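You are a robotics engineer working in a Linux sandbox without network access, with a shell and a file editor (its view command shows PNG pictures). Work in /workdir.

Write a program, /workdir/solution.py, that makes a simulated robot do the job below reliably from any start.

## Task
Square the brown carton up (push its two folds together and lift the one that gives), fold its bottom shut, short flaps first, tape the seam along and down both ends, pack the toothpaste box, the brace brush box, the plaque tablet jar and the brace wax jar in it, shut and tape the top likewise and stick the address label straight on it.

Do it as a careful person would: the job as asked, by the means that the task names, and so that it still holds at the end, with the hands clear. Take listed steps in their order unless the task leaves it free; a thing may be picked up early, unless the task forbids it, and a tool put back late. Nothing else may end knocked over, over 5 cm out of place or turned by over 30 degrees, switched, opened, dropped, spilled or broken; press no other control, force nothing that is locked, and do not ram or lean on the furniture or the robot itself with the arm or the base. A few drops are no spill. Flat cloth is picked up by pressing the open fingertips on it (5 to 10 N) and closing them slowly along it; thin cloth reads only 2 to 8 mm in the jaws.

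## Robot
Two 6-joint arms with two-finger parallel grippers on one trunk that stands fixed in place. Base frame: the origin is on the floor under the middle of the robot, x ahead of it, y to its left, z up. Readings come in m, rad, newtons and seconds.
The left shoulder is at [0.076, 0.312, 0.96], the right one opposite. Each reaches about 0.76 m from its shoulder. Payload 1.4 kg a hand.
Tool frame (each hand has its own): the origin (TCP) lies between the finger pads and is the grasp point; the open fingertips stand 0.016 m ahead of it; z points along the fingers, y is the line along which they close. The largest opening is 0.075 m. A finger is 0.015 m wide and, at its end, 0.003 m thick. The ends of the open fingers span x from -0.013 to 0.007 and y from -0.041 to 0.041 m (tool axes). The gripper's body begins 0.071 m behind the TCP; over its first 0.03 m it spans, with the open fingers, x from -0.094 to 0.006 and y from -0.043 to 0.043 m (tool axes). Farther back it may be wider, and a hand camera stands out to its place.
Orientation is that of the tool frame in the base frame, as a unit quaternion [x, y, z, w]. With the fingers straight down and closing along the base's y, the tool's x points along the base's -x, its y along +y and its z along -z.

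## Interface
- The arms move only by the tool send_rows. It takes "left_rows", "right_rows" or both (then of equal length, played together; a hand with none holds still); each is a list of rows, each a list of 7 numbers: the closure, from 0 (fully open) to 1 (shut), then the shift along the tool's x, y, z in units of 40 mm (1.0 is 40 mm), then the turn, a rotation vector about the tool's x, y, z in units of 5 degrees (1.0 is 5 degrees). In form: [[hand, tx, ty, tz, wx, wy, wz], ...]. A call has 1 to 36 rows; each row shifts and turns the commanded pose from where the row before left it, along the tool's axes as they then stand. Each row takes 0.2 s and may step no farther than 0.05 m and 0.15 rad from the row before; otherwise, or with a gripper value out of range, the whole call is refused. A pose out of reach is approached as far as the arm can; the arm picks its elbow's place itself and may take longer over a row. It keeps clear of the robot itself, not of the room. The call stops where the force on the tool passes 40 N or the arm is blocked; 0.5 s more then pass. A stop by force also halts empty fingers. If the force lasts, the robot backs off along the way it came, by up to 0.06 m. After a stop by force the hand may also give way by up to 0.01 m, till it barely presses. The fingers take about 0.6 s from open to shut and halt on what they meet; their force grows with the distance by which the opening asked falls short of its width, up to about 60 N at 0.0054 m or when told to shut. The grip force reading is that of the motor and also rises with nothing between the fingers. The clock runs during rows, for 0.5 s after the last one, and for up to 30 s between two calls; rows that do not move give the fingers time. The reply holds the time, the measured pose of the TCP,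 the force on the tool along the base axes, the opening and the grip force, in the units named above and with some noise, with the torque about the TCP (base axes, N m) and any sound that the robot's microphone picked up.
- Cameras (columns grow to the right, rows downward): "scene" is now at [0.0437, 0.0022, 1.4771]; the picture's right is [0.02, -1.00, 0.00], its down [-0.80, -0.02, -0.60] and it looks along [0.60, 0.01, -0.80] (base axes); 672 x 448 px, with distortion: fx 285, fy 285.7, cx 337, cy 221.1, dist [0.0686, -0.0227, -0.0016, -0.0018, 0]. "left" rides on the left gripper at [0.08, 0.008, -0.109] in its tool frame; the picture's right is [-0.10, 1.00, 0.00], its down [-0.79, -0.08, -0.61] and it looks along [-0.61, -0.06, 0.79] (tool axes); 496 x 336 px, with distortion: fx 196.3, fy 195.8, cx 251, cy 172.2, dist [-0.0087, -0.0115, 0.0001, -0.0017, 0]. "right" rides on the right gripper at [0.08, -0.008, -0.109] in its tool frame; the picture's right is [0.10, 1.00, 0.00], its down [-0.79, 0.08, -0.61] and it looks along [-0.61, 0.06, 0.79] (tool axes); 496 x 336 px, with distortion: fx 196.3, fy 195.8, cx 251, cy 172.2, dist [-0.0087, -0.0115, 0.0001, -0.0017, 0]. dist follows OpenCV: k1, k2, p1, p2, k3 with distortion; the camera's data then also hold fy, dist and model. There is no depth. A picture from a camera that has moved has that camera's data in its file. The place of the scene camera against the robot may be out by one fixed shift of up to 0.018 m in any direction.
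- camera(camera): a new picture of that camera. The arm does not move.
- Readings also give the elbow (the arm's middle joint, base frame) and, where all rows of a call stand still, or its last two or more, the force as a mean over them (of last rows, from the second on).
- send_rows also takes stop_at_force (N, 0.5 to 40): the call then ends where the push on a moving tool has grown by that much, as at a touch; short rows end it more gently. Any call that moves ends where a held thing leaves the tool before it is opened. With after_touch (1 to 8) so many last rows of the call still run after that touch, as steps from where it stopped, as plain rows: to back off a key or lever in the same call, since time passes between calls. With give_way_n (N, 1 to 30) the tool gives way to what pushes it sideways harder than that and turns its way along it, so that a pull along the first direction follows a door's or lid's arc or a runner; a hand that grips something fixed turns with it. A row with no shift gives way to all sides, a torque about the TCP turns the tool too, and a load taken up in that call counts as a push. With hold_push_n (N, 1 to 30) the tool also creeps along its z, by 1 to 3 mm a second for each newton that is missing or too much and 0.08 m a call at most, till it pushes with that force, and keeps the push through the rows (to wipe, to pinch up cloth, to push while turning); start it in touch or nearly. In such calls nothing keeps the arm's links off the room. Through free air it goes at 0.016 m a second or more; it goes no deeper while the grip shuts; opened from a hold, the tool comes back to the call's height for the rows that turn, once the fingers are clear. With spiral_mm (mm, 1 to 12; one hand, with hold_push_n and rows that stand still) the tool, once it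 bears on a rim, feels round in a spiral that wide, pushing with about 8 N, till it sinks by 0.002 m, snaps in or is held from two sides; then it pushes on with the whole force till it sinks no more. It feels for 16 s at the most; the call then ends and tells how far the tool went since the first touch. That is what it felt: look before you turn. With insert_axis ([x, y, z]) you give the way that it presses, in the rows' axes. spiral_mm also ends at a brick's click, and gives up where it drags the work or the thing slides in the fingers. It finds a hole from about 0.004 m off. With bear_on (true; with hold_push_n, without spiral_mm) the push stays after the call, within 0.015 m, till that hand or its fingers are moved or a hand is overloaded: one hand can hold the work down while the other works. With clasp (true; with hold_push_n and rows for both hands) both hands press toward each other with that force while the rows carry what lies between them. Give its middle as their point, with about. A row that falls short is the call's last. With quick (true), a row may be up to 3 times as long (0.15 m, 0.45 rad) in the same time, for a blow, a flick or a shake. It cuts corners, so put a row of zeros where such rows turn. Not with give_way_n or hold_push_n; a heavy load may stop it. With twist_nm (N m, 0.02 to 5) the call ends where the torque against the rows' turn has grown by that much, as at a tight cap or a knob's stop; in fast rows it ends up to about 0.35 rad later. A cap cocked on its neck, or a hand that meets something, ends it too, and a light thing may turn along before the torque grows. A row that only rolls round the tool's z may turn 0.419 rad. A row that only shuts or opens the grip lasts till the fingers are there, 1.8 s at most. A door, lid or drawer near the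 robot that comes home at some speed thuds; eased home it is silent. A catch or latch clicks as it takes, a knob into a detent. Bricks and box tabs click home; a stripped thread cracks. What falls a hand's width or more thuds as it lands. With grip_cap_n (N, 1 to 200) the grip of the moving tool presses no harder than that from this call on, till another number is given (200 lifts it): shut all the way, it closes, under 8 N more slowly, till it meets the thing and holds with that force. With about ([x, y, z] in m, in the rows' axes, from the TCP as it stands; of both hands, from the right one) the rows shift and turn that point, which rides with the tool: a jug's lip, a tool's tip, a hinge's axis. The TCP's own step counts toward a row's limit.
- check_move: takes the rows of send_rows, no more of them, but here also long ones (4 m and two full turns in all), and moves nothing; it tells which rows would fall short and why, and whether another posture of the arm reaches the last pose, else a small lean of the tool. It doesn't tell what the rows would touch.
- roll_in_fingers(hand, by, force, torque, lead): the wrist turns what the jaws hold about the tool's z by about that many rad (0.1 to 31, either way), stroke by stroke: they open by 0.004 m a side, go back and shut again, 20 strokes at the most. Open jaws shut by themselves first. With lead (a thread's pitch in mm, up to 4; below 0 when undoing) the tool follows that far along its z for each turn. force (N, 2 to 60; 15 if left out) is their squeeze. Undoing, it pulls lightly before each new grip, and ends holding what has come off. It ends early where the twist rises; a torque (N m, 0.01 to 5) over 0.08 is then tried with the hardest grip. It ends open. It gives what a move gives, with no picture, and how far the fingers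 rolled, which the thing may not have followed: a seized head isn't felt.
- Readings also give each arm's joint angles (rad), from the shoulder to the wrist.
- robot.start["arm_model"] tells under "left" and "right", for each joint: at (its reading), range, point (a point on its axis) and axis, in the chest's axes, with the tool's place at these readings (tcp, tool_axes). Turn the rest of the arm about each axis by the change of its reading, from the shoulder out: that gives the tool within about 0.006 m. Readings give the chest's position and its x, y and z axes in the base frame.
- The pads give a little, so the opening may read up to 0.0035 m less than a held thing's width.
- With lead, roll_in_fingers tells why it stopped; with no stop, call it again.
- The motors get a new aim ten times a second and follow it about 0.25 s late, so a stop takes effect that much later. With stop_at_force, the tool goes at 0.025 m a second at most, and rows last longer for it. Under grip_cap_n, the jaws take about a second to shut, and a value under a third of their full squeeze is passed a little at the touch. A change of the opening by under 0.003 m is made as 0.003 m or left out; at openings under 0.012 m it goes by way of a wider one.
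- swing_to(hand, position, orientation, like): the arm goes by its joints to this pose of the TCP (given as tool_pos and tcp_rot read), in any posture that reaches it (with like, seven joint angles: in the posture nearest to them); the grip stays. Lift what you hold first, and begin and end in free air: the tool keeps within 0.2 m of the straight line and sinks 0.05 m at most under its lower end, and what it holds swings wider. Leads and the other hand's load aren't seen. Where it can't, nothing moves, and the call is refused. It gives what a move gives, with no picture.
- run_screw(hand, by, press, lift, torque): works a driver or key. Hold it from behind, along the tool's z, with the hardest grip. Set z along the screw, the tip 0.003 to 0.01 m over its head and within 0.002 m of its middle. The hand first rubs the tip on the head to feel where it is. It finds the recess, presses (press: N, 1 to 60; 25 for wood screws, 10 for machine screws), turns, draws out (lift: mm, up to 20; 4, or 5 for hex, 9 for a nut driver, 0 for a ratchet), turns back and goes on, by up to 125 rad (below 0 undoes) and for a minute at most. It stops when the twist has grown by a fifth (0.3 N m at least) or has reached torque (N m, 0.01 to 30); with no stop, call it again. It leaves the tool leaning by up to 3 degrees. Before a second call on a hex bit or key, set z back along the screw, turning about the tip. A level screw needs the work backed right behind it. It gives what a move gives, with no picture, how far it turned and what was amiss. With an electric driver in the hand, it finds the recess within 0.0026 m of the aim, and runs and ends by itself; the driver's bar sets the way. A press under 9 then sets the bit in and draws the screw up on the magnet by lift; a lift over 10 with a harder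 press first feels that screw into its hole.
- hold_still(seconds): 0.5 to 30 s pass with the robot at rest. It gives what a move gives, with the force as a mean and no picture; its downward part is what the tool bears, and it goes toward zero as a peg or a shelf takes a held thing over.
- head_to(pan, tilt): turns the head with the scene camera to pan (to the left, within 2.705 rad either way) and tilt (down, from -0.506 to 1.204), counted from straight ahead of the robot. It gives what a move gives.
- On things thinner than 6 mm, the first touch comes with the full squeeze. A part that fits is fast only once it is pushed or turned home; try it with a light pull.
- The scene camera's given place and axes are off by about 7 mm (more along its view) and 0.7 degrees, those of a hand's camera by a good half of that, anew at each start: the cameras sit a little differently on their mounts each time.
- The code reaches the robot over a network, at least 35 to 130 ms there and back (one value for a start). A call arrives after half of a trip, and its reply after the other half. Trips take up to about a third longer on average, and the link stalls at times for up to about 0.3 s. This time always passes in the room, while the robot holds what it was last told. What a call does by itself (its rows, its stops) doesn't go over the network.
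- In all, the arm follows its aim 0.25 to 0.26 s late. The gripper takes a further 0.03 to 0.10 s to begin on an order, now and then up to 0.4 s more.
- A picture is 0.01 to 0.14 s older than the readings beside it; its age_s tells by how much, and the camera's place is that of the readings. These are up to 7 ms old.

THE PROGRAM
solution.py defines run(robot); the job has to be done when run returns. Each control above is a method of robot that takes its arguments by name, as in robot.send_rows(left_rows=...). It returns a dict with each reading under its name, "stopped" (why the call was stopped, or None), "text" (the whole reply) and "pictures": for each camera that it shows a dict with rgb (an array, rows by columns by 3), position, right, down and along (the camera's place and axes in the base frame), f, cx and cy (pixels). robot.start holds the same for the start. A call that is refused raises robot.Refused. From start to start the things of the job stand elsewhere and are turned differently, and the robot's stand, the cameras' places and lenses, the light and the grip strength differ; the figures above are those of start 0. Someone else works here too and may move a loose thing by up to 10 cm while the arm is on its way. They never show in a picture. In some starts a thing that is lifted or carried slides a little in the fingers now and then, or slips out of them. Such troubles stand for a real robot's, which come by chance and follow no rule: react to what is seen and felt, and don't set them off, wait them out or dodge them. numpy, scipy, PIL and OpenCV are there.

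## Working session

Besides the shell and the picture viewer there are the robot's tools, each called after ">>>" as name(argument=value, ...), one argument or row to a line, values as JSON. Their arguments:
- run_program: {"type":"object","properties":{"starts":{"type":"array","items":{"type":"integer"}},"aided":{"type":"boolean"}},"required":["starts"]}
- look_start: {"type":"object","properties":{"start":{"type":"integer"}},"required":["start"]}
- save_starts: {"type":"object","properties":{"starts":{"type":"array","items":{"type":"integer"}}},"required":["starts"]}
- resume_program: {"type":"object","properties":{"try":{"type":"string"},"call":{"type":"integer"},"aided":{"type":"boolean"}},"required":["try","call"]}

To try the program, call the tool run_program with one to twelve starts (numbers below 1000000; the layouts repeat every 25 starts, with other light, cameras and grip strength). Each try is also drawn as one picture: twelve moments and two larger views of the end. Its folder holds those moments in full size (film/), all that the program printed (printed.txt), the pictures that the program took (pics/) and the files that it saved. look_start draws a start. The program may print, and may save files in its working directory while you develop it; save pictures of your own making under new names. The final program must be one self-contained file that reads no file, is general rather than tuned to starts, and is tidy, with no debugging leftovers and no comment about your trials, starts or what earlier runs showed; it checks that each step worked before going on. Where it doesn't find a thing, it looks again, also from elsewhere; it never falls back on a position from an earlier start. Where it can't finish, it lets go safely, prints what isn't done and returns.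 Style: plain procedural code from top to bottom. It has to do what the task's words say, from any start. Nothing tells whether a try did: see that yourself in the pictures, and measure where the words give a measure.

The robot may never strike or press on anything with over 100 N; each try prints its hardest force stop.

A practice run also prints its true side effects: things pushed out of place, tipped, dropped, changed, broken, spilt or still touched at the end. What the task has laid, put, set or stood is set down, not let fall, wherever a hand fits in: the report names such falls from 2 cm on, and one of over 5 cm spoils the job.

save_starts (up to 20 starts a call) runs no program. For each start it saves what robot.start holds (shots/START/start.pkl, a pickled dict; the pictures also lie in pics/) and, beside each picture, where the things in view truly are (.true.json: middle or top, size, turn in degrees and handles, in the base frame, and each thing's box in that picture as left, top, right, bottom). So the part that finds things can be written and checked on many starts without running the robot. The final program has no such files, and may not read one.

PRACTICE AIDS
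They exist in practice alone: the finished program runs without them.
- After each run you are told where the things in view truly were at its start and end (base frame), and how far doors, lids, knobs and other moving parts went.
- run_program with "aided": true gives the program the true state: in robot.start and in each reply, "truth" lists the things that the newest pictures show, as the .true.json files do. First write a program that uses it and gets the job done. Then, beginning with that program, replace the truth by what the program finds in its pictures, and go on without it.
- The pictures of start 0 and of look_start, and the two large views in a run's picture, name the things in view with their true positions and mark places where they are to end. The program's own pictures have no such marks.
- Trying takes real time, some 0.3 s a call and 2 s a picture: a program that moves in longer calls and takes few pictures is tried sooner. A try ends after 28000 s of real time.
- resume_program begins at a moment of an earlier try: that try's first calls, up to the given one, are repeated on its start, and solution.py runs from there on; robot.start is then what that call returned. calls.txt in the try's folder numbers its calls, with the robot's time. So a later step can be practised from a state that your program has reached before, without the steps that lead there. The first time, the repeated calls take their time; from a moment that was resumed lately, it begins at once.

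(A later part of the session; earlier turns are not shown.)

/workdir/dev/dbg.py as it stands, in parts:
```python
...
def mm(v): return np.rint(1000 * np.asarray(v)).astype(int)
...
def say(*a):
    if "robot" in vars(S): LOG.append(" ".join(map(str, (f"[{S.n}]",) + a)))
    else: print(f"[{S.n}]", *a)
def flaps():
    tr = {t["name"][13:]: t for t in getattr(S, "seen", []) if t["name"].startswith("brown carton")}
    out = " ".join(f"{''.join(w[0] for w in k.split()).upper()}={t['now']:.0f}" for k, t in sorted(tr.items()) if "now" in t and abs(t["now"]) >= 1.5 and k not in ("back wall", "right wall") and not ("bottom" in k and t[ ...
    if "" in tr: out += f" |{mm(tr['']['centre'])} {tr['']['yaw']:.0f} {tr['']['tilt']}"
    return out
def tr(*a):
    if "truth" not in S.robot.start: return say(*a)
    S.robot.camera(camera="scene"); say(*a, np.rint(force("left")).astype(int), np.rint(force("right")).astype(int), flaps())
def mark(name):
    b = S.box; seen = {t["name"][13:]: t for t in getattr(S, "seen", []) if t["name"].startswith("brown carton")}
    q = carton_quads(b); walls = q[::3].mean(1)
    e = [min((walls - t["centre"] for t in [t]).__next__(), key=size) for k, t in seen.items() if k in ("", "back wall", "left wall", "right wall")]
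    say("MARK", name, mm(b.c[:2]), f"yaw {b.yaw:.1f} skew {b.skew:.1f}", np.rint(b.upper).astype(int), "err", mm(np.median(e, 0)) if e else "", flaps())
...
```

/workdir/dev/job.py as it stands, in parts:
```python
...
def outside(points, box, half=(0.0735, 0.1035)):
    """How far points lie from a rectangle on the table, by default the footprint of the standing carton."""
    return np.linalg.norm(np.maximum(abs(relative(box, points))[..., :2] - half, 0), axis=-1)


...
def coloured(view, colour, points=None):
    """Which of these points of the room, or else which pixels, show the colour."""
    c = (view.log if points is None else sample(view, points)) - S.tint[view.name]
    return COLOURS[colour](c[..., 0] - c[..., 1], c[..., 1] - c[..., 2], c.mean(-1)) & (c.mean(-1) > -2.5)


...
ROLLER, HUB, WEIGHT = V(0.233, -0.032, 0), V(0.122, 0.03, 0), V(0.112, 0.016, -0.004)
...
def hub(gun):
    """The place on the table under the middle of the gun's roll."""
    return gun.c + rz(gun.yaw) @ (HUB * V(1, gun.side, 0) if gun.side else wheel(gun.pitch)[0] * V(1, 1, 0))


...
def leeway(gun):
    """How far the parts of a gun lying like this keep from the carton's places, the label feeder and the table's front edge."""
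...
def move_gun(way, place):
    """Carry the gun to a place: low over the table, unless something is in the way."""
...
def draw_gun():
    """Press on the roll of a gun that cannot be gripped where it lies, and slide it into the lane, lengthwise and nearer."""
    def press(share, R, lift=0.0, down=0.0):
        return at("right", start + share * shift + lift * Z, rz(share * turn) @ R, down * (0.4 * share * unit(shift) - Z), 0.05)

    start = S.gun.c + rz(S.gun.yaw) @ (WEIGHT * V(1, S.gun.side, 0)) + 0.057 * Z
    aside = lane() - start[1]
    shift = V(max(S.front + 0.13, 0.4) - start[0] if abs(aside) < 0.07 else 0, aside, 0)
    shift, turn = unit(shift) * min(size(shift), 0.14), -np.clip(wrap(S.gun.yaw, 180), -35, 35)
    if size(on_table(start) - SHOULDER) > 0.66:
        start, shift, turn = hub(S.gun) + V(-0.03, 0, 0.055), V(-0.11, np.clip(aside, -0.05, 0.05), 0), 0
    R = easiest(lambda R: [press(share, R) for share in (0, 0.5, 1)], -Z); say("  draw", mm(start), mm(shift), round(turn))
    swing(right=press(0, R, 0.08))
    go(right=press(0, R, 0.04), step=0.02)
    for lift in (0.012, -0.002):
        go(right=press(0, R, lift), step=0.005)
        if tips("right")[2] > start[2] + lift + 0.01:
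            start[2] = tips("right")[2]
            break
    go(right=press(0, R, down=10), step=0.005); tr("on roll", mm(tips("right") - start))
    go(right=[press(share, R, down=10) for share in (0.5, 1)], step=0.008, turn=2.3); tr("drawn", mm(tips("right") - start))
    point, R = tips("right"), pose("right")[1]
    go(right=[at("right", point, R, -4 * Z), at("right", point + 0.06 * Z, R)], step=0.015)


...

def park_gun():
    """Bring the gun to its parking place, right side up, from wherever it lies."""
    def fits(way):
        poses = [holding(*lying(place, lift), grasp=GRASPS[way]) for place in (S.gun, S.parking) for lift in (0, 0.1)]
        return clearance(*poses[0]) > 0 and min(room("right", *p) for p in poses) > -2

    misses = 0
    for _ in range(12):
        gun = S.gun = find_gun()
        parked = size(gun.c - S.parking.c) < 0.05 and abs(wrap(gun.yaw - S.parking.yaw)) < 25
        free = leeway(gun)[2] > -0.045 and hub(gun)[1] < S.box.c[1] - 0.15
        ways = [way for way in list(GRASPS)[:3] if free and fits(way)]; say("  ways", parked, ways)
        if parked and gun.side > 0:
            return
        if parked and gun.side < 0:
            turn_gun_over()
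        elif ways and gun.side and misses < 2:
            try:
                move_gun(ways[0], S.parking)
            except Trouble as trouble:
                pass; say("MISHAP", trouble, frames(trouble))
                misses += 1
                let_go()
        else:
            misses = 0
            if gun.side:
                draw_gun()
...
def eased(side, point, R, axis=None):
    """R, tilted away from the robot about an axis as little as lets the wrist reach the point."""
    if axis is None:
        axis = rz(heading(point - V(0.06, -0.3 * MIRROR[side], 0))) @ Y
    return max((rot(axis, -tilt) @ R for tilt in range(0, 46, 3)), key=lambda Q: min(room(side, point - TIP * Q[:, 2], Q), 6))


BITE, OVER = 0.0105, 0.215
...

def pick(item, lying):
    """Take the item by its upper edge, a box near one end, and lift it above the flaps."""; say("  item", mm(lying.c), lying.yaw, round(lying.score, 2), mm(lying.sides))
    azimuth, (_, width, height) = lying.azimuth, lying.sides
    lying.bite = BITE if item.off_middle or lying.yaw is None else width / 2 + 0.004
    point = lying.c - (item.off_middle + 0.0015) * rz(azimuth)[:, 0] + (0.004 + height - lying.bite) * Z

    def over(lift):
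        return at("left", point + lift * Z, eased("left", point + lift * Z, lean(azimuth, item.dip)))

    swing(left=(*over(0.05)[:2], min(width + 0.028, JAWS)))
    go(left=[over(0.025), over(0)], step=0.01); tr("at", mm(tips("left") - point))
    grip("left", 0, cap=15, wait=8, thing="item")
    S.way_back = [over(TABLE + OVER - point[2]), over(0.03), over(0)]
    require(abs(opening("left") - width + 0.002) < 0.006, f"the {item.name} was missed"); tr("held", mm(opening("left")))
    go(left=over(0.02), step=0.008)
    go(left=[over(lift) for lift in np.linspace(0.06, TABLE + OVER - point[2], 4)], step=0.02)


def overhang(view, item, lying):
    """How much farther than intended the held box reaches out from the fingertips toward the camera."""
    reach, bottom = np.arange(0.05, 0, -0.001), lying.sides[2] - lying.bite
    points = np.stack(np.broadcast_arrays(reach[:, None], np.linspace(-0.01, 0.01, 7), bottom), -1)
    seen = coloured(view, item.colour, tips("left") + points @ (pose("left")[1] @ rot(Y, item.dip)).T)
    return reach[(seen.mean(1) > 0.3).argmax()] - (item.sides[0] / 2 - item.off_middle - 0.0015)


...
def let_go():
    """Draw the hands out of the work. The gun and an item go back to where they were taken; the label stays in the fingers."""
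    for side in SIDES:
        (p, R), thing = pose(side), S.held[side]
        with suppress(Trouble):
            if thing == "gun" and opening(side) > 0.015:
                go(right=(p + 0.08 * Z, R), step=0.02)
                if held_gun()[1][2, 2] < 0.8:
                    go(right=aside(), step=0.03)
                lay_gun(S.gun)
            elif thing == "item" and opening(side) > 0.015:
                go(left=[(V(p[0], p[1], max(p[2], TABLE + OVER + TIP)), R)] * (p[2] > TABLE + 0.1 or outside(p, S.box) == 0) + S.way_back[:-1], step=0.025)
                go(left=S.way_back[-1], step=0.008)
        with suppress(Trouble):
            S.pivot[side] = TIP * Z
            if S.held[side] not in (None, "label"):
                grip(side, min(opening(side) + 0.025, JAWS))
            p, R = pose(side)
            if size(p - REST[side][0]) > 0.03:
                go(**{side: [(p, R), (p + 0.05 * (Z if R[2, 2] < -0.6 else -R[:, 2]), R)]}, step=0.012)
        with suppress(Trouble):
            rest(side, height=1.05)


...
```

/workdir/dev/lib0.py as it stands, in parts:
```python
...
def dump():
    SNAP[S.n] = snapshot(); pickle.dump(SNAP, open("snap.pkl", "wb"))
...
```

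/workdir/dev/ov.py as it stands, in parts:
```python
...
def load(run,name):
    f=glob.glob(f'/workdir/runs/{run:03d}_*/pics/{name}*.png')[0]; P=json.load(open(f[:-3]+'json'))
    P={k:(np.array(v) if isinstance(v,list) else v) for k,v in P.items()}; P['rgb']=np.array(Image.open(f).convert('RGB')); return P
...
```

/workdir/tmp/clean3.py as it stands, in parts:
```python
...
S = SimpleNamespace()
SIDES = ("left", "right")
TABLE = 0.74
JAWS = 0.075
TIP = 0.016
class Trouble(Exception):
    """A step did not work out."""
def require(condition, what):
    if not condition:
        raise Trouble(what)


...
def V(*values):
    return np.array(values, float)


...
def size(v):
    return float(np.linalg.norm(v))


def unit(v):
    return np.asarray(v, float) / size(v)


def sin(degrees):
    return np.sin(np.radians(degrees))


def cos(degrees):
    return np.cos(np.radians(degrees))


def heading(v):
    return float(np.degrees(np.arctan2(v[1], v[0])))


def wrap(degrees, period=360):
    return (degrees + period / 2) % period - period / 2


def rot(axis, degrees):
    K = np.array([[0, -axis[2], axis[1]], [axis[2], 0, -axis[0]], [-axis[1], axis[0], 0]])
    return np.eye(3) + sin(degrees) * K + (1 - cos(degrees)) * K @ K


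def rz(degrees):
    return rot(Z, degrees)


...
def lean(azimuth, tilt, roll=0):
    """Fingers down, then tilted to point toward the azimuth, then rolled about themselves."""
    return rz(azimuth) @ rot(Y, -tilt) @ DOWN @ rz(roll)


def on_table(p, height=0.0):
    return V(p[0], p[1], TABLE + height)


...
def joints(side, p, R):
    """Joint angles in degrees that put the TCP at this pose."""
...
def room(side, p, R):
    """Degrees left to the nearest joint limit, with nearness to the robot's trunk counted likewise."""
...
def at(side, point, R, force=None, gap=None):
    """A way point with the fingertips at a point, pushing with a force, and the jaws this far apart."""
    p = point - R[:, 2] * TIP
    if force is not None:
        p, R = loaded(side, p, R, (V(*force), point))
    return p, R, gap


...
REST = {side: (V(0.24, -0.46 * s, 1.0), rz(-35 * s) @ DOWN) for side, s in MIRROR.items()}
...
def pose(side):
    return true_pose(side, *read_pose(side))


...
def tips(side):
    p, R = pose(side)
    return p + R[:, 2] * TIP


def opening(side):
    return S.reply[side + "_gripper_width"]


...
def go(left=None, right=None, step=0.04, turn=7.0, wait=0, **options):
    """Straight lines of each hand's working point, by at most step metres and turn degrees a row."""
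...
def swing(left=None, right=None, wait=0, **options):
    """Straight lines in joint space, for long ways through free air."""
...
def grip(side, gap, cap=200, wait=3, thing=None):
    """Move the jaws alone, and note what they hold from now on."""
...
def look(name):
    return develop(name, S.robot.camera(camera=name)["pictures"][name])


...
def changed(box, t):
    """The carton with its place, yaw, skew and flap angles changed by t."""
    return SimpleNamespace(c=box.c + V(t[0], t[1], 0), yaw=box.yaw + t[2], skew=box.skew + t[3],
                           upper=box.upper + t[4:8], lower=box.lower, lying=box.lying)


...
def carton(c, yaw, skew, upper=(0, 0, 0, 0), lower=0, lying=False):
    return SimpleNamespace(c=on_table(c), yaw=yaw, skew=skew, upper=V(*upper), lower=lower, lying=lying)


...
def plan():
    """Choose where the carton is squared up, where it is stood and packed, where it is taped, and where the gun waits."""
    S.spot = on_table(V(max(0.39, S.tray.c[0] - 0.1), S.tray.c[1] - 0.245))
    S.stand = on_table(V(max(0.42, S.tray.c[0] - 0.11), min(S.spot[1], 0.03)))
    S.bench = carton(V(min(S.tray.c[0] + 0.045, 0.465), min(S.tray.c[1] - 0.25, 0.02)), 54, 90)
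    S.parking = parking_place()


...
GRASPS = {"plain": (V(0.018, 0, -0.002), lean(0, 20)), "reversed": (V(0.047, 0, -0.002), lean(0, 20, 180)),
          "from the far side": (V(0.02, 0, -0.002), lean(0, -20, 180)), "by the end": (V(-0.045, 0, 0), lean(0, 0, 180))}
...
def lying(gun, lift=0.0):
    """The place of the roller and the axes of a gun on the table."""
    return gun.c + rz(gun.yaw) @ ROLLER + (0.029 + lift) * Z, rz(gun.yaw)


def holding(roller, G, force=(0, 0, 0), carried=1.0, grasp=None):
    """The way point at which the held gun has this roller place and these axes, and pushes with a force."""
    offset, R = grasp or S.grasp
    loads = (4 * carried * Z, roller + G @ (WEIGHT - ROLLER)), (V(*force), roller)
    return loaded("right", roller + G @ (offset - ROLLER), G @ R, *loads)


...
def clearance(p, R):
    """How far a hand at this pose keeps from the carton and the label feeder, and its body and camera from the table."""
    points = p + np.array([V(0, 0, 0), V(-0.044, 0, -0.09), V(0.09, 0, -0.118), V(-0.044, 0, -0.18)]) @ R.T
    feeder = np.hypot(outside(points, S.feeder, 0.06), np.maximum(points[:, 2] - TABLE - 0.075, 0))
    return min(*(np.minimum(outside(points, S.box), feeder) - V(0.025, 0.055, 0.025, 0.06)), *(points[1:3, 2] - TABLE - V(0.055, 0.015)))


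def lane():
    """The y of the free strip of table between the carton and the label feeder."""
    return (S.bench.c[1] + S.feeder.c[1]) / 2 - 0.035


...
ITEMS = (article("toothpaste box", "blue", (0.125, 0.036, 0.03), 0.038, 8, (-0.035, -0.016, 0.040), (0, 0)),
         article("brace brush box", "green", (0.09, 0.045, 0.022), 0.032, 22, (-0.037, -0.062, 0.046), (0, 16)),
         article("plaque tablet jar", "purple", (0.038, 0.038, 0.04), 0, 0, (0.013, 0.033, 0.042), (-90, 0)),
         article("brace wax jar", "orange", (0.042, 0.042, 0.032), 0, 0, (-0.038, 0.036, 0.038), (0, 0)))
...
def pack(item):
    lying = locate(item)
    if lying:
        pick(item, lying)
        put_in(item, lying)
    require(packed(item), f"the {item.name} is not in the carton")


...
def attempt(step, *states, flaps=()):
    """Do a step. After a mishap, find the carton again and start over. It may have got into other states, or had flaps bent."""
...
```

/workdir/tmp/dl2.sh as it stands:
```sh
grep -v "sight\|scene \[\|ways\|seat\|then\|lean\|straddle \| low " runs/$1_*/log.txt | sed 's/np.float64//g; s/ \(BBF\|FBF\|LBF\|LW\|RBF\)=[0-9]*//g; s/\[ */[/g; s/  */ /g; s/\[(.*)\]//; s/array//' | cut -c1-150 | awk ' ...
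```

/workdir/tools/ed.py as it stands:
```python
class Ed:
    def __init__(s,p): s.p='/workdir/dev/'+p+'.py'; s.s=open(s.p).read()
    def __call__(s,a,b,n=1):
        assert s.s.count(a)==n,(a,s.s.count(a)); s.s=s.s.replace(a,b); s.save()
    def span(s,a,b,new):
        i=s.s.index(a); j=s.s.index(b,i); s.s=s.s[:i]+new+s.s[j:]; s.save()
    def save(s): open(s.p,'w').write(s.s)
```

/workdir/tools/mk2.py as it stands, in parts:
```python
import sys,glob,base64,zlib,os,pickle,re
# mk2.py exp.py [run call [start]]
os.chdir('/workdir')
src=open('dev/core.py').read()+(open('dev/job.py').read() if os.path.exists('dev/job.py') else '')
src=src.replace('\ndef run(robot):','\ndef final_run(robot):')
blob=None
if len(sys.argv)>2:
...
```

View /workdir/tmp/m.png

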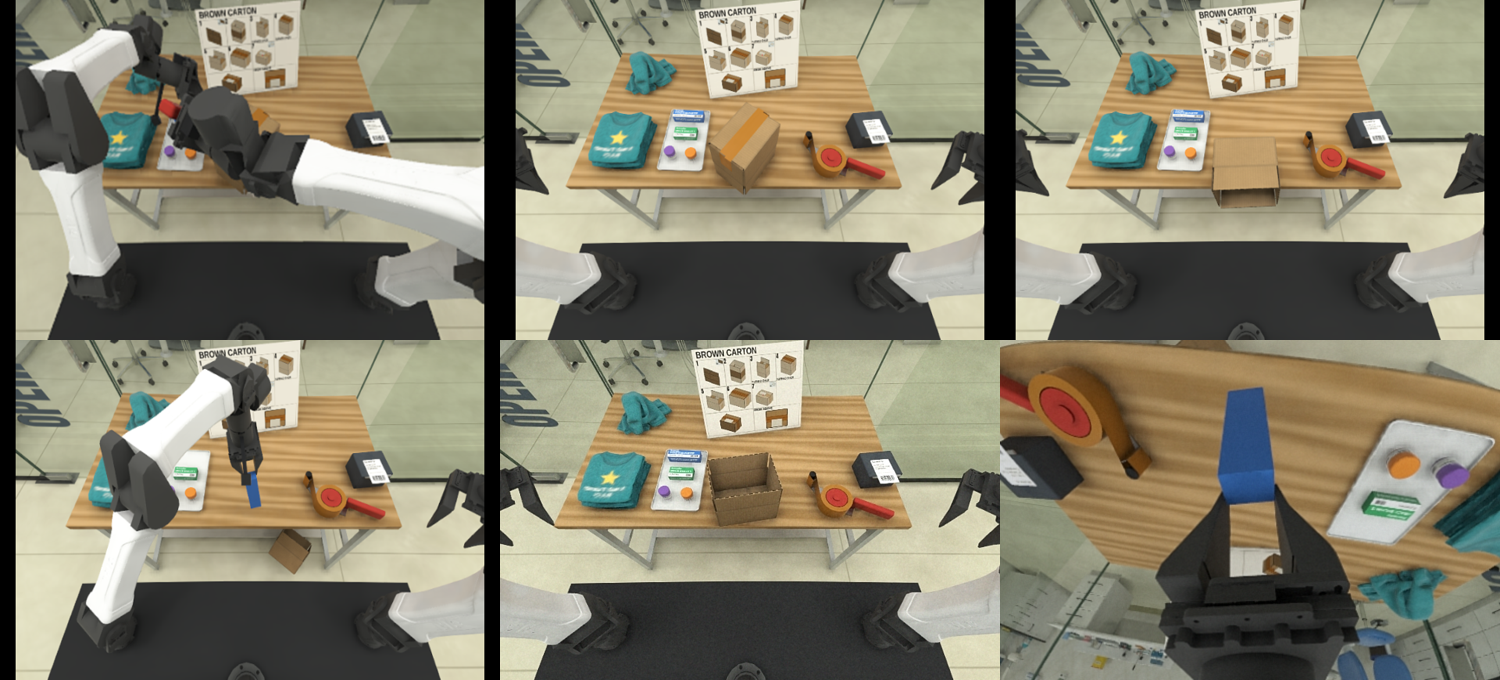

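```bash
cd /workdir && for d in runs/132_start* runs/123_start* runs/122_start*; do echo "$(basename $d): $(grep -h '  item\|\] at \|\] held\|  shift' $d/log.txt | head -8 | sed 's/\[[0-9]*\] *//; s/ 740\].*/]/; s/  */ /g; s/\[ /[/' | tr '\n' ' ')"; done; grep -h -B3 "was missed" runs/132_start*/log.txt | cut -c1-100;  grep -h -A8 "was missed" runs/132_start*/log.txt | grep item
```

```text
132_start2402: item [556 235] at [0 2 3] held 36 shift -4 item [471 236] at [1 1 4] held 44 shift 0 
132_start2503: item [596 238] at [2 1 3] held 35 shift -7 item [511 242] at [1 1 3] held 44 shift 0 
132_start2605: item [608 256] at [0 -1 2] held 36 shift -5 item [524 258] at [1 2 4] held 44 shift -1 
132_start2708: item [603 296] at [1 1 3] held 36 shift 2 item [519 297] at [2 1 5] held 44 shift -1 
132_start2811: item [547 242] at [1 3 3] held 36 shift -7 item [464 243] at [2 3 3] held 44 shift -3 
132_start2913: item [613 241] at [0 0 3] held 37 shift 0 item [529 243] at [2 1 4] held 44 shift -1 
132_start3014: item [657 241] at [0 2 4] held 37 shift 2 item [579 246] at [1 2 4] held 44 shift -6 
132_start3118: item [669 261] at [1 2 5] held 38 
132_start3219: item [510 243] at [1 1 3] held 35 shift 0 item [426 244] at [1 1 2] held 44 shift -2 
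132_start3321: item [605 255] at [0 3 5] held 35 shift -5 item [515 256] at [1 2 3] held 44 shift 0 
132_start3422: 
132_start3523: item [606 294] at [-2 -2 0] held 36 shift 2 item [522 295] at [-1 1 3] held 44 shift -3 
123_start1548: 
123_start1712: item [558 241] at [2 1 3] held 36 shift -3 item [479 243] at [3 0 2] held 44 shift 0 
123_start1809: item [512 238] at [1 3 6] held 35 shift 0 item [428 240] at [1 3 5] held 43 shift 0 
123_start1916: item [510 240] at [1 2 7] held 36 shift 0 item [425 241] at [-1 3 4] held 44 shift -1 
123_start2020: item [607 188] at [3 -1 3] held 36 shift -3 item [516 188] at [4 -1 1] held 44 shift 0 
123_start2117: item [562 187] at [-2 -2 6] held 35 shift 3 item [478 189] at [-1 -2 5] held 44 shift 3 
123_start2204: item [655 343] at [4 0 1] held 37 shift -1 item [573 345] at [1 -3 -2] held 44 shift -2 
123_start2324: item [556 235] at [1 3 3] held 36 shift -2 item [470 238] at [-1 0 3] held 44 shift -5 
122_start1127: item [554 234] at [1 1 4] held 35 shift -1 item [469 237] at [1 0 4] held 44 shift 1 
122_start1231: item [552 286] at [2 1 4] held 35 shift 2 item [467 289] at [2 0 2] held 44 shift 2 
122_start1339: item [654 243] at [1 -1 4] held 38 shift 2 item [574 247] at [0 -1 3] held 44 shift -2 
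122_start1444: item [511 238] at [-2 1 2] held 35 shift -1 item [426 239] at [-1 -1 2] held 44 shift -2 
122_start1548: item [605 293] at [1 3 7] held 36 shift -2 item [521 294] at [2 4 4] held 43 shift -3 
122_start1660: item [604 294] at [4 1 6] held 36 shift -8 item [517 293] at [3 1 4] held 44 shift -1 
[346] MARK brace brush box [418  -7] yaw 9.3 skew 87.5 [-6  0  2  0] err  
[350]   item [434 283 740] None 0.9 [38 38 40]
[352] at [1 0 3]
[353] MISHAP the plaque tablet jar was missed pack:1837 pick:1794
--
[325] MARK plaque tablet jar [419  -1] yaw 9.4 skew 87.4 [-2  0  2  0] err  
[329]   item [330 203 740] None 0.82 [42 42 32]
[331] at [4 0 3]
[332] MISHAP the brace wax jar was missed pack:1837 pick:1794
[366]   item [488 230 740] None 0.91 [38 38 40]
[345]   item [392 213 740] None 0.82 [42 42 32]
```

```bash
cd /workdir && sed -n '/^\[219\]/,$p' runs/132_start3422/log.txt | grep -v "sight\|scene \[" | sed 's/np.float64//g; s/\[ */[/g; s/  */ /g; s/array//' | cut -c1-150 | head -32; grep "park" runs/132_start3422/log.txt | head -1; ls runs/132_start3422/pics | grep png | tail -1
```

```text
[219] !! stopped in row 24 (right hand): the held thing left the tool; the commanded pose is now the measured one heard: thud / stopped in row 24 (rig
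[221] MISHAP after the strip
[225] tail left [0.41 0.43 0.47]
[228] tail right [0.35 0.36 0.37]
[228] MARK tape [465 9] yaw 54.5 skew 92.7 [90 90 90 90] err 
[229] gun scene (([687, -294]), -180, -1, 0) [(1.12), (2.25), (1.54), (1.53)]
[229] ways False []
[229] lean [0.09 -0.15 -0.98] 7.0
[229] draw [575 -278 797] [-140 7 0] 0
[234] on roll [-3 -1 1]
[235] drawn [-148 6 0]
[239] gun scene (([546, -316]), 171, -1, 0) [(1.12), (2.25), (1.23), (1.43)]
[239] ways False []
[239] lean [0.09 -0.15 -0.98] 7.0
[239] draw [437 -282 797] [-3 11 0] 9
[244] on roll [-4 3 1]
[245] drawn [-10 17 1]
[249] gun scene (([528, -335]), 159, -1, 0) [(1.12), (2.19), (1.29), (1.48)]
[249] ways False []
[249] lean [0.09 -0.15 -0.98] 7.0
[249] draw [429 -280 797] [5 8 0] 21
[254] on roll [-3 4 1]
[255] drawn [-6 17 1]
[259] gun scene (([537, -335]), 159, -1, 0) [(1.12), (2.19), (1.29), (1.43)]
[259] ways False []
[259] lean [0.09 -0.15 -0.98] 7.0
[259] draw [438 -280 797] [-4 8 0] 21
[264] on roll [-3 5 1]
[265] drawn [-8 18 1]
[269] gun scene (([528, -335]), 159, -1, 0) [(1.12), (2.19), (1.29), (1.48)]
[269] ways False []
[269] lean [0.09 -0.15 -0.98] 7.0
[19] park [ 565 -310  740] 84
766_scene.png
```

```bash
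cd /workdir && ls shots | wc -l && ls shots/3 shots/3/pics && cat > tmp/lay.py <<'E'
import json,glob
L={}
for d in sorted(glob.glob('/workdir/shots/*')):
    n=int(d.split('/')[-1])%25; T={}
    for f in glob.glob(d+'/**/*.true.json',recursive=True):
        j=json.load(open(f)); j=j if isinstance(j,list) else j.get('things',j)
        for t in j: T[t['name']]=t
    L.setdefault(n,{}).update({k:[round(v,3) for v in (t.get('centre') or t.get('middle'))[:2]] for k,t in T.items() if k in('toothpaste box','label feeder','address label','red tape gun')})
for n in sorted(L): print(n,L[n].get('toothpaste box'),L[n].get('address label'),L[n].get('red tape gun'),end=' | ')
json.dump(L,open('/workdir/tmp/layouts.json','w'))
E
python3 tmp/lay.py
```

```text
20
shots/3:
pics
start.pkl

shots/3/pics:
000_left.json
000_left.png
000_left.true.json
000_right.json
000_right.png
000_right.true.json
000_scene.json
000_scene.png
000_scene.true.json
0 [0.608, 0.24] [0.503, -0.472] None | 1 [0.559, 0.249] [0.452, -0.475] [0.463, -0.299] | 2 [0.558, 0.24] [0.426, -0.485] None | 3 [0.608, 0.24] [0.483, -0.469] None | 4 [0.658, 0.34] [0.514, -0.378] [0.573, -0.198] | 5 [0.613, 0.25] [0.503, -0.472] [0.502, -0.303] | 6 [0.558, 0.29] [0.509, -0.435] [0.473, -0.28] | 7 [0.658, 0.34] [0.427, -0.38] [0.545, -0.209] | 8 [0.608, 0.29] [0.531, -0.434] None | 9 [0.508, 0.24] [0.422, -0.474] None | 10 [0.608, 0.29] [0.445, -0.432] [0.502, -0.26] | 11 [0.558, 0.24] [0.421, -0.47] [0.454, -0.288] | 12 [0.558, 0.24] [0.408, -0.468] [0.47, -0.32] | 13 [0.608, 0.24] [0.412, -0.482] None | 14 [0.658, 0.24] [0.507, -0.484] None | 15 [0.608, 0.24] [0.431, -0.486] [0.518, -0.315] | 16 [0.508, 0.24] [0.359, -0.48] None | 17 [0.558, 0.19] [0.396, -0.533] None | 18 [0.665, 0.252] [0.548, -0.487] None | 19 [0.508, 0.24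] [0.409, -0.491] [0.393, -0.344] | 
```

```bash
cd /workdir && cat > tmp/cover.py <<'E'
exec(open('/workdir/dev/dry.py').read())
import json
L=json.load(open('/workdir/tmp/layouts.json')); L={int(k):(v['toothpaste box'],v['address label']) for k,v in L.items()}
L.update({21:([.607,.251],[.476,-.485]),22:([.609,.254],[.386,-.479]),23:([.608,.29],[.469,-.433])})
def setup(n):
    (tx,ty),(fx,fy)=L[n]; tx-=0.098
    S.x=np.zeros(N); S.aim={s:REST[s] for s in SIDES}; S.gap={s:JAWS for s in SIDES}; S.pivot={s:TIP*Z for s in SIDES}; S.held=dict.fromkeys(SIDES); S.round=0; S.n=0; S.grasp=None
    S.tray=SimpleNamespace(c=on_table(V(tx,ty)),yaw=90); S.home=S.gun=SimpleNamespace(c=on_table(V(tx-0.087,ty-0.56)),yaw=0,side=1); S.feeder=SimpleNamespace(c=on_table(V(fx+0.032,fy)),yaw=0); S.front=tx-0.2
    plan(); S.box=carton(S.bench.c,54,90,upper=(50,90,50,90))
def fit1(way,place,clear=False):
    poses=[holding(*lying(place,lift),grasp=GRASPS[way]) for lift in (0,0.1)]
    return min(room("right",*p) for p in poses)>-2 and (not clear or clearance(*poses[0])>0)
if __name__=='__main__':
  for n in sorted(L):
    setup(n); W=[w for w in list(GRASPS)[:3] if fit1(w,S.parking)]; bad=[]; none=[]
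    for yaw in range(-180,180,15):
        g=SimpleNamespace(c=on_table(V(max(S.front+.13,.4),lane()))-rz(yaw)@V(.112,0,0),yaw=yaw,side=1)
        if not any(fit1(w,g,True) for w in list(GRASPS)[:3]): none.append(yaw)
        elif not any(fit1(w,g,True) for w in W): bad.append(yaw)
    print(n,mm(S.parking.c[:2]),round(S.parking.yaw),''.join(w[0] for w in W),'bad',*bad,'none',*none)
E
time python3 tmp/cover.py
```

```text
0 [ 370 -415] 65 prf bad none
1 [ 325 -400] 64 prf bad none
2 [ 295 -400] 53 prf bad none
3 [ 355 -400] 57 prf bad none
4 [ 400 -325] 63 prf bad none -120 -105 -90 -75 75 90 105
5 [ 355 -415] 55 prf bad none
6 [ 355 -400] 66 prf bad none
7 [ 520 -520] 41 pr bad -180 -165 -150 -135 -60 120 135 150 165 none -120 -105 -90 -75 75 90 105
8 [ 400 -385] 71 prf bad none -120
9 [ 265 -430] 53 prf bad none
10 [ 340 -340] 59 pr bad -180 -165 -150 -135 -90 -75 120 135 150 165 none -120 -105
11 [ 295 -385] 47 pr bad -180 -165 -150 -135 -120 -105 -90 120 135 150 165 none
12 [ 280 -385] 46 pr bad -180 -165 -150 -135 -120 -105 -90 120 135 150 165 none
13 [ 325 -370] 52 pr bad -180 -165 -150 -135 -120 -105 -90 -75 120 135 150 165 none
14 [ 400 -370] 55 prf bad none -90
15 [ 340 -370] 53 pr bad -180 -165 -150 -135 -120 -105 -90 -75 120 135 150 165 none
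16 [ 250 -370] 56 prf bad none
17 [ 280 -430] 45 prf bad none
18 [ 415 -415] 58 prf bad none
19 [ 265 -430] 53 prf bad none
21 [ 370 -370] 63 prf bad none
22 [ 565 -325] 82 pr bad -180 -165 -150 -135 -120 -105 -90 -75 120 135 150 165 none
23 [ 355 -340] 59 pr bad -180 -165 -150 -135 -105 -90 -75 120 135 150 165 none -120
real	0m9.897s
user	0m9.926s
sys	0m0.064s
```

```bash
cd /workdir && python3 - <<'E'
import sys; sys.path.insert(0,'tools')
from ed import Ed
e=Ed('job')
# --- items
e('''def pick(item, lying):
    """Take the item by its upper edge, a box near one end, and lift it above the flaps."""''','''def droop(item, free):
    """How far the held box's free end, which should be level, hangs down in the scene picture."""
    def share(angle):
        side = np.array([V(x * size(free), 0, z) for x in np.linspace(0.7, 0.95, 6) for z in (-0.004, -0.011, -0.018)])
        return coloured(view, item.colour, tips("left") + side @ (rz(heading(free)) @ rot(Y, angle)).T).mean()

    view = look("scene"); say("  droop", [round(share(a), 1) for a in (0, 25, 50, 75)])
    return max((0, 25, 50, 75), key=lambda angle: share(angle) + 0.4 * (angle == 0))


def pick(item, lying):
    """Take the item by its upper edge, a box near one end, and lift it above the flaps. Tilted jaws have to go deeper."""''')
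s=open('dev/job.py').read()
a=s.index('    lying.bite = BITE if'); b=s.index('def overhang')
s=s[:a]+'''    ahead, R = rz(azimuth)[:, 0], lean(azimuth, item.dip)
    slant = abs(eased("left", lying.c + height * Z, R)[2, 1])
    lying.bite = BITE + slant * width / 2 if item.off_middle or lying.yaw is None else width / 2 + 0.004
    point = lying.c - (item.off_middle + 0.0015) * ahead + (0.004 + height - lying.bite) * Z
    high, free = TABLE + OVER - point[2], item.sides[0] / 2 + item.off_middle

    def over(lift, shift=0.0):
        place = point + lift * Z + shift * ahead
        return at("left", place, eased("left", place, R))

    swing(left=(*over(0.05)[:2], min(width + 0.028, JAWS)))
    go(left=[over(0.025), over(0)], step=0.01); tr("at", mm(tips("left") - point), mm(lying.bite))
    if tips("left")[2] > point[2] + 0.004:
        go(left=over(point[2] + 0.002 - tips("left")[2])); tr("deeper", mm(tips("left") - point))
    grip("left", 0, cap=15, wait=8, thing="item")
    S.way_back = [over(high), over(0.03), over(0)]
    require(abs(opening("left") - width) < 0.008, f"the {item.name} was missed"); tr("held", mm(opening("left")))
    go(left=over(0.02), step=0.008)
    go(left=[over(lift) for lift in np.linspace(0.06, high, 4)], step=0.02, wait=2)
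    angle = item.off_middle and droop(item, free * ahead)
    if angle:
        arc = [(free * sin(a), 0.7 * free * (1 - cos(a))) for a in np.linspace(angle + 15, 0, 6)]
        S.way_back = [over(high), *(over(*stage) for stage in arc)]
        raise Trouble(f"the {item.name} has turned in the fingers")


'''+s[b:]
open('dev/job.py','w').write(s)
e=Ed('job')
e('''                go(left=[(V(p[0], p[1], max(p[2], TABLE + OVER + TIP)), R)] * (p[2] > TABLE + 0.1 or outside(p, S.box) == 0) + S.way_back[:-1], step=0.025)
                go(left=S.way_back[-1], step=0.008)''','''                if outside(p, S.box) < 0.03:
                    go(left=(on_table(p, OVER + TIP), R), step=0.025)
                if pose(side)[0][2] > TABLE + 0.1:
                    go(left=S.way_back[0], step=0.025)
                go(left=S.way_back[1:], step=0.01)''')
# --- gun
e('''    shift, turn = unit(shift) * min(size(shift), 0.14), -np.clip(wrap(S.gun.yaw, 180), -35, 35)
''','''    shift = unit(shift) * min(size(shift), 0.14) if size(shift) > 0.05 else V(0.11, aside, 0)
    turn = -np.clip(wrap(S.gun.yaw, 180), -35, 35)
''')
e('and slide it into the lane, lengthwise and nearer."""','and slide it into the lane and along it, turning it lengthwise."""')
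e('''def park_gun():
    """Bring the gun to its parking place, right side up, from wherever it lies."""
    def fits(way):
        poses = [holding(*lying(place, lift), grasp=GRASPS[way]) for place in (S.gun, S.parking) for lift in (0, 0.1)]
        return clearance(*poses[0]) > 0 and min(room("right", *p) for p in poses) > -2

''','''def next_move(gun):
    """A grasp in which the gun can be taken, and its parking place or else a stopover at which the grasp can be changed."""
    def grasps(place, spare=-2, gap=0.0):
        poses = {way: [holding(*lying(place, lift), grasp=GRASPS[way]) for lift in (0, 0.1)] for way in list(GRASPS)[:3]}
        return [way for way, (low, high) in poses.items() if clearance(*low) > gap and min(room("right", *low), room("right", *high)) > spare]

    if not gun.side or leeway(gun)[2] < -0.045 or hub(gun)[1] > S.box.c[1] - 0.15:
        return None
    first, last = grasps(gun), grasps(S.parking, gap=-1)
    for way in first:
        if way in last:
            return way, S.parking
    middles = [hub(S.parking), *(on_table(V(S.front + ahead, lane() + aside)) for ahead in (0.12, 0.18, 0.24) for aside in (-0.03, 0.02))]
    stopovers = [SimpleNamespace(c=middle - rz(yaw) @ (HUB * V(1, gun.side, 0)), yaw=yaw, side=gun.side)
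                 for middle in middles for yaw in range(-180, 180, 10)]
    for place in sorted(stopovers, key=lambda place: -leeway(place)[[0, 2, 4]].min()) if first else ():
        ways = grasps(place, 5) if leeway(place)[[0, 2, 4]].min() > -0.03 else []
        for way in first:
            if way in ways and set(ways) & set(last):
                return way, place


def park_gun():
    """Bring the gun to its parking place, right side up, from wherever it lies."""
''')
e('''        free = leeway(gun)[2] > -0.045 and hub(gun)[1] < S.box.c[1] - 0.15
        ways = [way for way in list(GRASPS)[:3] if free and fits(way)]; say("  ways", parked, ways)
        if parked and gun.side > 0:
            return
''','''        if parked and gun.side > 0:
            return
        move = next_move(gun); say("  move", move and (move[0], mm(move[1].c[:2]), round(move[1].yaw)))
''')
e('''        elif ways and gun.side and misses < 2:
            try:
                move_gun(ways[0], S.parking)''','''        elif move and misses < 2:
            try:
                move_gun(*move)''')
E
cat > tmp/cover2.py <<'E'
__name__='x'; exec(open('/workdir/tmp/cover.py').read())
import time
for n in (4,7,8,10,11,12,13,15,22,23):
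    setup(n); out=[]; t=time.time(); seen=set()
    for yaw in (120,150,180,-150,-105,-75):
      for side in (1,-1):
        g=SimpleNamespace(c=on_table(V(max(S.front+.13,.4),lane()))-rz(yaw)@V(.112,0,0),yaw=yaw,side=side)
        m=next_move(g)
        if not m: out.append(f'{yaw}/{side}:NONE'); continue
        k=(m[0][0],tuple(mm(m[1].c[:2])),m[1].yaw)
        if k in seen: continue
        seen.add(k)
        # sweep of the J6 along the way
        S.grasp=GRASPS[m[0]]; q=[joints('right',*holding(*lying(p)))[5] for p in (g,m[1])]
        m2=next_move(m[1])
        out.append(f"{yaw}/{side}:{k[0]}{mm(m[1].c[:2])}y{m[1].yaw:.0f} lw{leeway(m[1])[[0,2,4]].min()*1000:.0f} J6 {q[0]:.0f}>{q[1]:.0f} then {m2 and m2[0][0]}")
    print(n,' | '.join(out),f'{(time.time()-t)/12:.1f}s')
E
python3 tmp/cover2.py
```

```text
4 120/1:NONE | 120/-1:NONE | 150/1:f[ 400 -325]y63 lw19 J6 34>120 then p | -105/1:NONE | -105/-1:NONE | -75/1:NONE | -75/-1:NONE 0.0s
7 120/1:f[ 379 -121]y-50 lw-20 J6 61>-107 then p | 120/-1:NONE | 150/-1:NONE | 180/-1:NONE | -150/-1:NONE | -105/1:NONE | -105/-1:NONE | -75/1:NONE | -75/-1:NONE 0.5s
8 120/1:NONE | 120/-1:NONE | 150/1:f[ 400 -385]y71 lw37 J6 31>101 then p 0.0s
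10 120/1:NONE | 120/-1:NONE | 150/1:f[ 307 -116]y-70 lw17 J6 31>-79 then p | 150/-1:f[ 322 -107]y-50 lw17 J6 31>-101 then p | -105/1:NONE | -105/-1:NONE 0.3s
11 120/1:NONE | 120/-1:NONE | 150/1:f[ 305 -160]y-80 lw14 J6 27>-77 then p | 150/-1:f[ 301 -162]y-50 lw46 J6 27>-108 then p | -75/1:p[ 295 -385]y47 lw36 J6 98>-65 then p 0.2s
12 120/1:NONE | 120/-1:NONE | 150/1:f[ 293 -162]y-80 lw26 J6 27>-76 then p | 150/-1:f[ 288 -164]y-50 lw33 J6 27>-108 then p | -75/1:p[ 280 -385]y46 lw33 J6 99>-65 then p 0.3s
13 120/1:f[ 306 -151]y-70 lw16 J6 52>-86 then p | 120/-1:f[ 321 -142]y-50 lw16 J6 52>-106 then p 0.5s
15 120/1:NONE | 120/-1:NONE | 150/1:f[ 288 -180]y-50 lw23 J6 26>-111 then p | 150/-1:f[ 334 -142]y-50 lw14 J6 26>-107 then p 0.5s
22 120/1:f[ 344 -162]y-60 lw12 J6 53>-101 then p | 120/-1:f[ 521 -424]y90 lw-12 J6 53>78 then p 0.8s
23 120/1:NONE | 120/-1:NONE | 150/1:f[ 305 -129]y-60 lw12 J6 31>-92 then p | 150/-1:f[ 317 -118]y-40 lw32 J6 31>-112 then p 0.3s
```

```bash
cd /workdir && python3 - <<'E'
s=open('dev/job.py').read()
a=s.index('    middles = [hub(S.parking)'); b=s.index('def park_gun')
s=s[:a]+'''    stopovers = [SimpleNamespace(c=on_table(V(x, y)), yaw=yaw, side=gun.side) for x in np.arange(0.28, 0.58, 0.02)
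                 for y in lane() - np.arange(0.03, 0.2, 0.02) for yaw in range(50, 121, 10) if first]
    for place in sorted(stopovers, key=free, reverse=True):
        ways = grasps(place, 4) if free(place) > -0.025 else []
        for way in first:
            if way in ways and set(ways) & set(last):
                return way, place


'''+s[b:]
s=s.replace('''    if not gun.side or leeway(gun)[2] < -0.045''','''    def free(place):
        return leeway(place)[[0, 2, 4]].min()

    if not gun.side or leeway(gun)[2] < -0.045''')
open('dev/job.py','w').write(s)
E
python3 tmp/cover2.py
```

```text
4 120/1:NONE | 120/-1:NONE | 150/1:f[ 400 -325]y63 lw19 J6 34>120 then p | -105/1:NONE | -105/-1:NONE | -75/1:NONE | -75/-1:NONE 0.0s
7 120/1:f[ 560 -305]y90 lw-14 J6 61>94 then p | 120/-1:f[ 340 -345]y70 lw-6 J6 61>109 then p | -105/1:NONE | -105/-1:NONE | -75/1:NONE | -75/-1:NONE 0.1s
8 120/1:NONE | 120/-1:NONE | 150/1:f[ 400 -385]y71 lw37 J6 31>101 then p 0.0s
10 120/1:NONE | 120/-1:NONE | 150/1:f[ 340 -371]y60 lw12 J6 31>113 then p | 150/-1:f[ 320 -371]y70 lw30 J6 31>103 then p | -105/1:NONE | -105/-1:NONE 0.1s
11 120/1:NONE | 120/-1:NONE | 150/1:f[ 280 -405]y50 lw25 J6 27>113 then p | 150/-1:f[ 280 -385]y70 lw40 J6 27>98 then p | -75/1:p[ 295 -385]y47 lw36 J6 98>-65 then p 0.1s
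12 120/1:NONE | 120/-1:NONE | 150/1:f[ 280 -404]y50 lw24 J6 27>114 then p | 150/-1:f[ 280 -384]y70 lw38 J6 27>98 then p | -75/1:p[ 280 -385]y46 lw33 J6 99>-65 then p 0.1s
13 120/1:f[ 560 -331]y90 lw6 J6 52>90 then p | 120/-1:f[ 300 -391]y60 lw25 J6 52>108 then p 0.2s
15 120/1:NONE | 120/-1:NONE | 150/1:f[ 340 -373]y60 lw15 J6 26>113 then p | 150/-1:f[ 300 -393]y60 lw27 J6 26>107 then p 0.1s
22 120/1:f[ 560 -322]y90 lw11 J6 53>91 then p | 120/-1:f[ 280 -402]y50 lw14 J6 53>114 then p 0.3s
23 120/1:NONE | 120/-1:NONE | 150/1:f[ 360 -372]y60 lw16 J6 31>114 then p | 150/-1:f[ 340 -372]y70 lw31 J6 31>103 then p 0.1s
```

```bash
cd /workdir && cat > dev/eg.py <<'E'
def main():
    global grip
    S.reply = S.robot.start
    real = grip; weak = [1, 0, 1]
    def grip(side, gap, cap=200, wait=3, thing=None):
        if thing == "item" and weak and weak.pop(0): cap, wait = 2.5, 20
        real(side, gap, cap, wait, thing)
    for item in ITEMS:
        attempt(lambda: pack(item)); mark(item.name)
E
python3 tools/mk2.py dev/eg.py 132 273 3118
```

```text
resume runs/132_start3118 273
```

>>> resume_program(
  try="132_start3118",
  call=273,
)

```text
start 3118: the program ran to its end; ended at 810 s after 79 calls; force stops 0; side effects: pk paste is still touched; picture: runs/133_start3118/film.png
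truly, at the start (base frame, m): toothpaste box middle [0.665, 0.252, 0.759], turned -92.0 degrees; brown carton inside top [0.463, 0.02, 0.813], turned -91.0 degrees; brace brush box middle [0.582, 0.255, 0.755], turned -92.0 degrees; plaque tablet jar middle [0.488, 0.297, 0.764], turned -92.0 degrees; brace wax jar middle [0.486, 0.219, 0.76], turned -92.0 degrees; address label middle [0.548, -0.487, 0.815], turned -85.0 degrees; brown carton back bottom flap middle [0.419, -0.12, 0.751], turned to 0.0 degrees (shut 90.0, open 0.0); brown carton front bottom flap middle [0.421, 0.02, 0.742], turned to 0.0 degrees (shut 90.0, open 0.0); brown carton left bottom flap middle [0.426, 0.05, 0.748], turned to 0.0 degrees (shut 90.0, open 0.0); brown carton back wall middle [0.506, -0.121, 0.751], turned to 178.0 degrees (shut 90.0, open 0.0); brown carton left wall middle [0.508, 0.049, 0.748], turned to 2.0 degrees (shut 90.0, open 0.0); brown carton back top flap middle [0.592, -0.122, 0.751], turned to 0.0 degrees (shut 90.0, open 0.0); brown carton front top flap middle [0.594, 0.018, 0.742], turned to 0.0 degrees (shut 90.0, open 0.0); brown carton left top flap middle [0.591, 0.048, 0.748], turned to 0.0 degrees (shut 90.0, open 0.0); folded teal t-shirt middle [0.544, 0.482, 0.792], turned -90.0 degrees; folded teal t-shirt middle [0.545, 0.483, 0.771], turned -89.0 degrees
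truly, at the end (base frame, m): toothpaste box middle [0.539, 0.025, 0.957], turned 0.0 degrees; brown carton inside top [0.65, -0.028, 0.133], turned -32.0 degrees; brace brush box middle [0.593, 0.26, 0.755], turned -82.0 degrees; plaque tablet jar middle [0.486, 0.299, 0.764], turned -95.0 degrees; brace wax jar middle [0.479, 0.219, 0.76], turned -89.0 degrees; address label middle [0.548, -0.487, 0.815], turned -85.0 degrees; white goods tray middle [0.567, 0.255, 0.745], turned -92.0 degrees; red tape gun middle [0.446, -0.346, 0.769], turned 65.0 degrees; label feeder middle [0.579, -0.484, 0.777], turned -85.0 degrees; leaflet middle [0.91, -0.014, 0.873], turned -80.0 degrees
truly, parts that move: brown carton back bottom flap turns from 90 (shut) to 0 (open) degrees: 0 at the start, -19.7 to 90.4 on the way, 90.3 at the end; brown carton front bottom flap turns from 90 (shut) to 0 (open) degrees: 0 at the start, -0.8 to 90.4 on the way, 90.2 at the end; brown carton left bottom flap turns from 90 (shut) to 0 (open) degrees: 0 at the start, 0 to 164.5 on the way, 90 at the end; brown carton back wall turns from 90 (shut) to 0 (open) degrees: 178 at the start, 45 to 178 on the way, 92.8 at the end; brown carton left wall turns from 90 (shut) to 0 (open) degrees: 2 at the start, 2 to 135 on the way, 87.2 at the end; brown carton back top flap turns from 90 (shut) to 0 (open) degrees: 0 at the start, -0.2 to 6.2 on the way, 0.7 at the end; brown carton front top flap turns from 90 (shut) to 0 (open) degrees: 0 at the start, -15.1 to 4.8 on the way, -0.5 at the end; brown carton left top flap turns from 90 (shut) to 0 (open) degrees: 0 at the start, 0 to 0 on the way, -0 at the end
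[352] FAILED Trouble('the carton has moved') ['main:2168', 'attempt:2020', '<lambda>:2168', 'pack:1879', 'put_in:1857', 'require:30']
```

```bash
cd /workdir; bash tmp/dl2.sh 133 90
```

```text
[276] item [669 261 740] 267 1.01 [125 36 30]
[278] at [1 2 4] 16
[279] deeper [1 2 2]
[280] held 39
[283] droop 
[285] MISHAP the carton has moved pack:1879 put_in:1857
[287] !! heard: thud, thud
[301] item [676 256 740] 267 1.04 [125 36 30]
[303] at [0 1 3] 17
[304] held 38
[308] !! stopped in row 14 (left hand): the held thing left the tool; the commanded pose is now the measured one heard: thud / stopped in row 14 (left
[308] MISHAP a move was cut short (stopped in row 14 (left hand): the held thing left the tool; the commanded pose is now the measured one) pack:1879 
[320] item [530 228 740] 279 1.01 [125 36 30]
[322] at [1 0 4] 10
[323] held 36
[344] item [530 224 740] 279 1.02 [125 36 30]
[346] at [1 1 3] 10
[347] held 35
[352] FAILED Trouble('the carton has moved') ['main:2168', 'attempt:2020', '<lambda>:2168', 'pack:1879', 'put_in:1857', 'require:30']
```

```bash
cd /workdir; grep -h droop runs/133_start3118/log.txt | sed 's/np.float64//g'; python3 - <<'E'
from PIL import Image
import glob
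fs=sorted(glob.glob('runs/133_start3118/pics/*.png')); print([f.split('/')[-1] for f in fs][:24])
fs=[fs[i] for i in (2,3)]+fs[-2:]
W=Image.new('RGB',(1100,740))
for i,f in enumerate(fs):
    im=Image.open(f).convert('RGB')
    if 'scene' in f: im=im.crop((110,20,410,222))
    W.paste(im.resize((550,370),Image.BICUBIC),(i%2*550,i//2*370))
W.save('tmp/m.png')
E
```

```text
[283]   droop [(0.1), (0.3), (0.0), (0.0)]
[307]   droop [(0.3), (0.1), (0.0), (0.0)]
[326]   droop [(0.7), (0.1), (0.0), (0.0)]
[350]   droop [(1.0), (0.0), (0.0), (0.0)]
['321_scene.png', '323_left.png', '330_scene.png', '332_left.png', '339_scene.png', '340_scene.png', '342_left.png', '344_right.png', '346_scene.png', '348_left.png', '354_scene.png', '358_scene.png', '359_scene.png', '361_left.png', '363_right.png', '365_scene.png', '367_left.png', '373_scene.png', '375_left.png', '382_scene.png', '383_scene.png', '385_left.png', '387_right.png', '389_scene.png']
```

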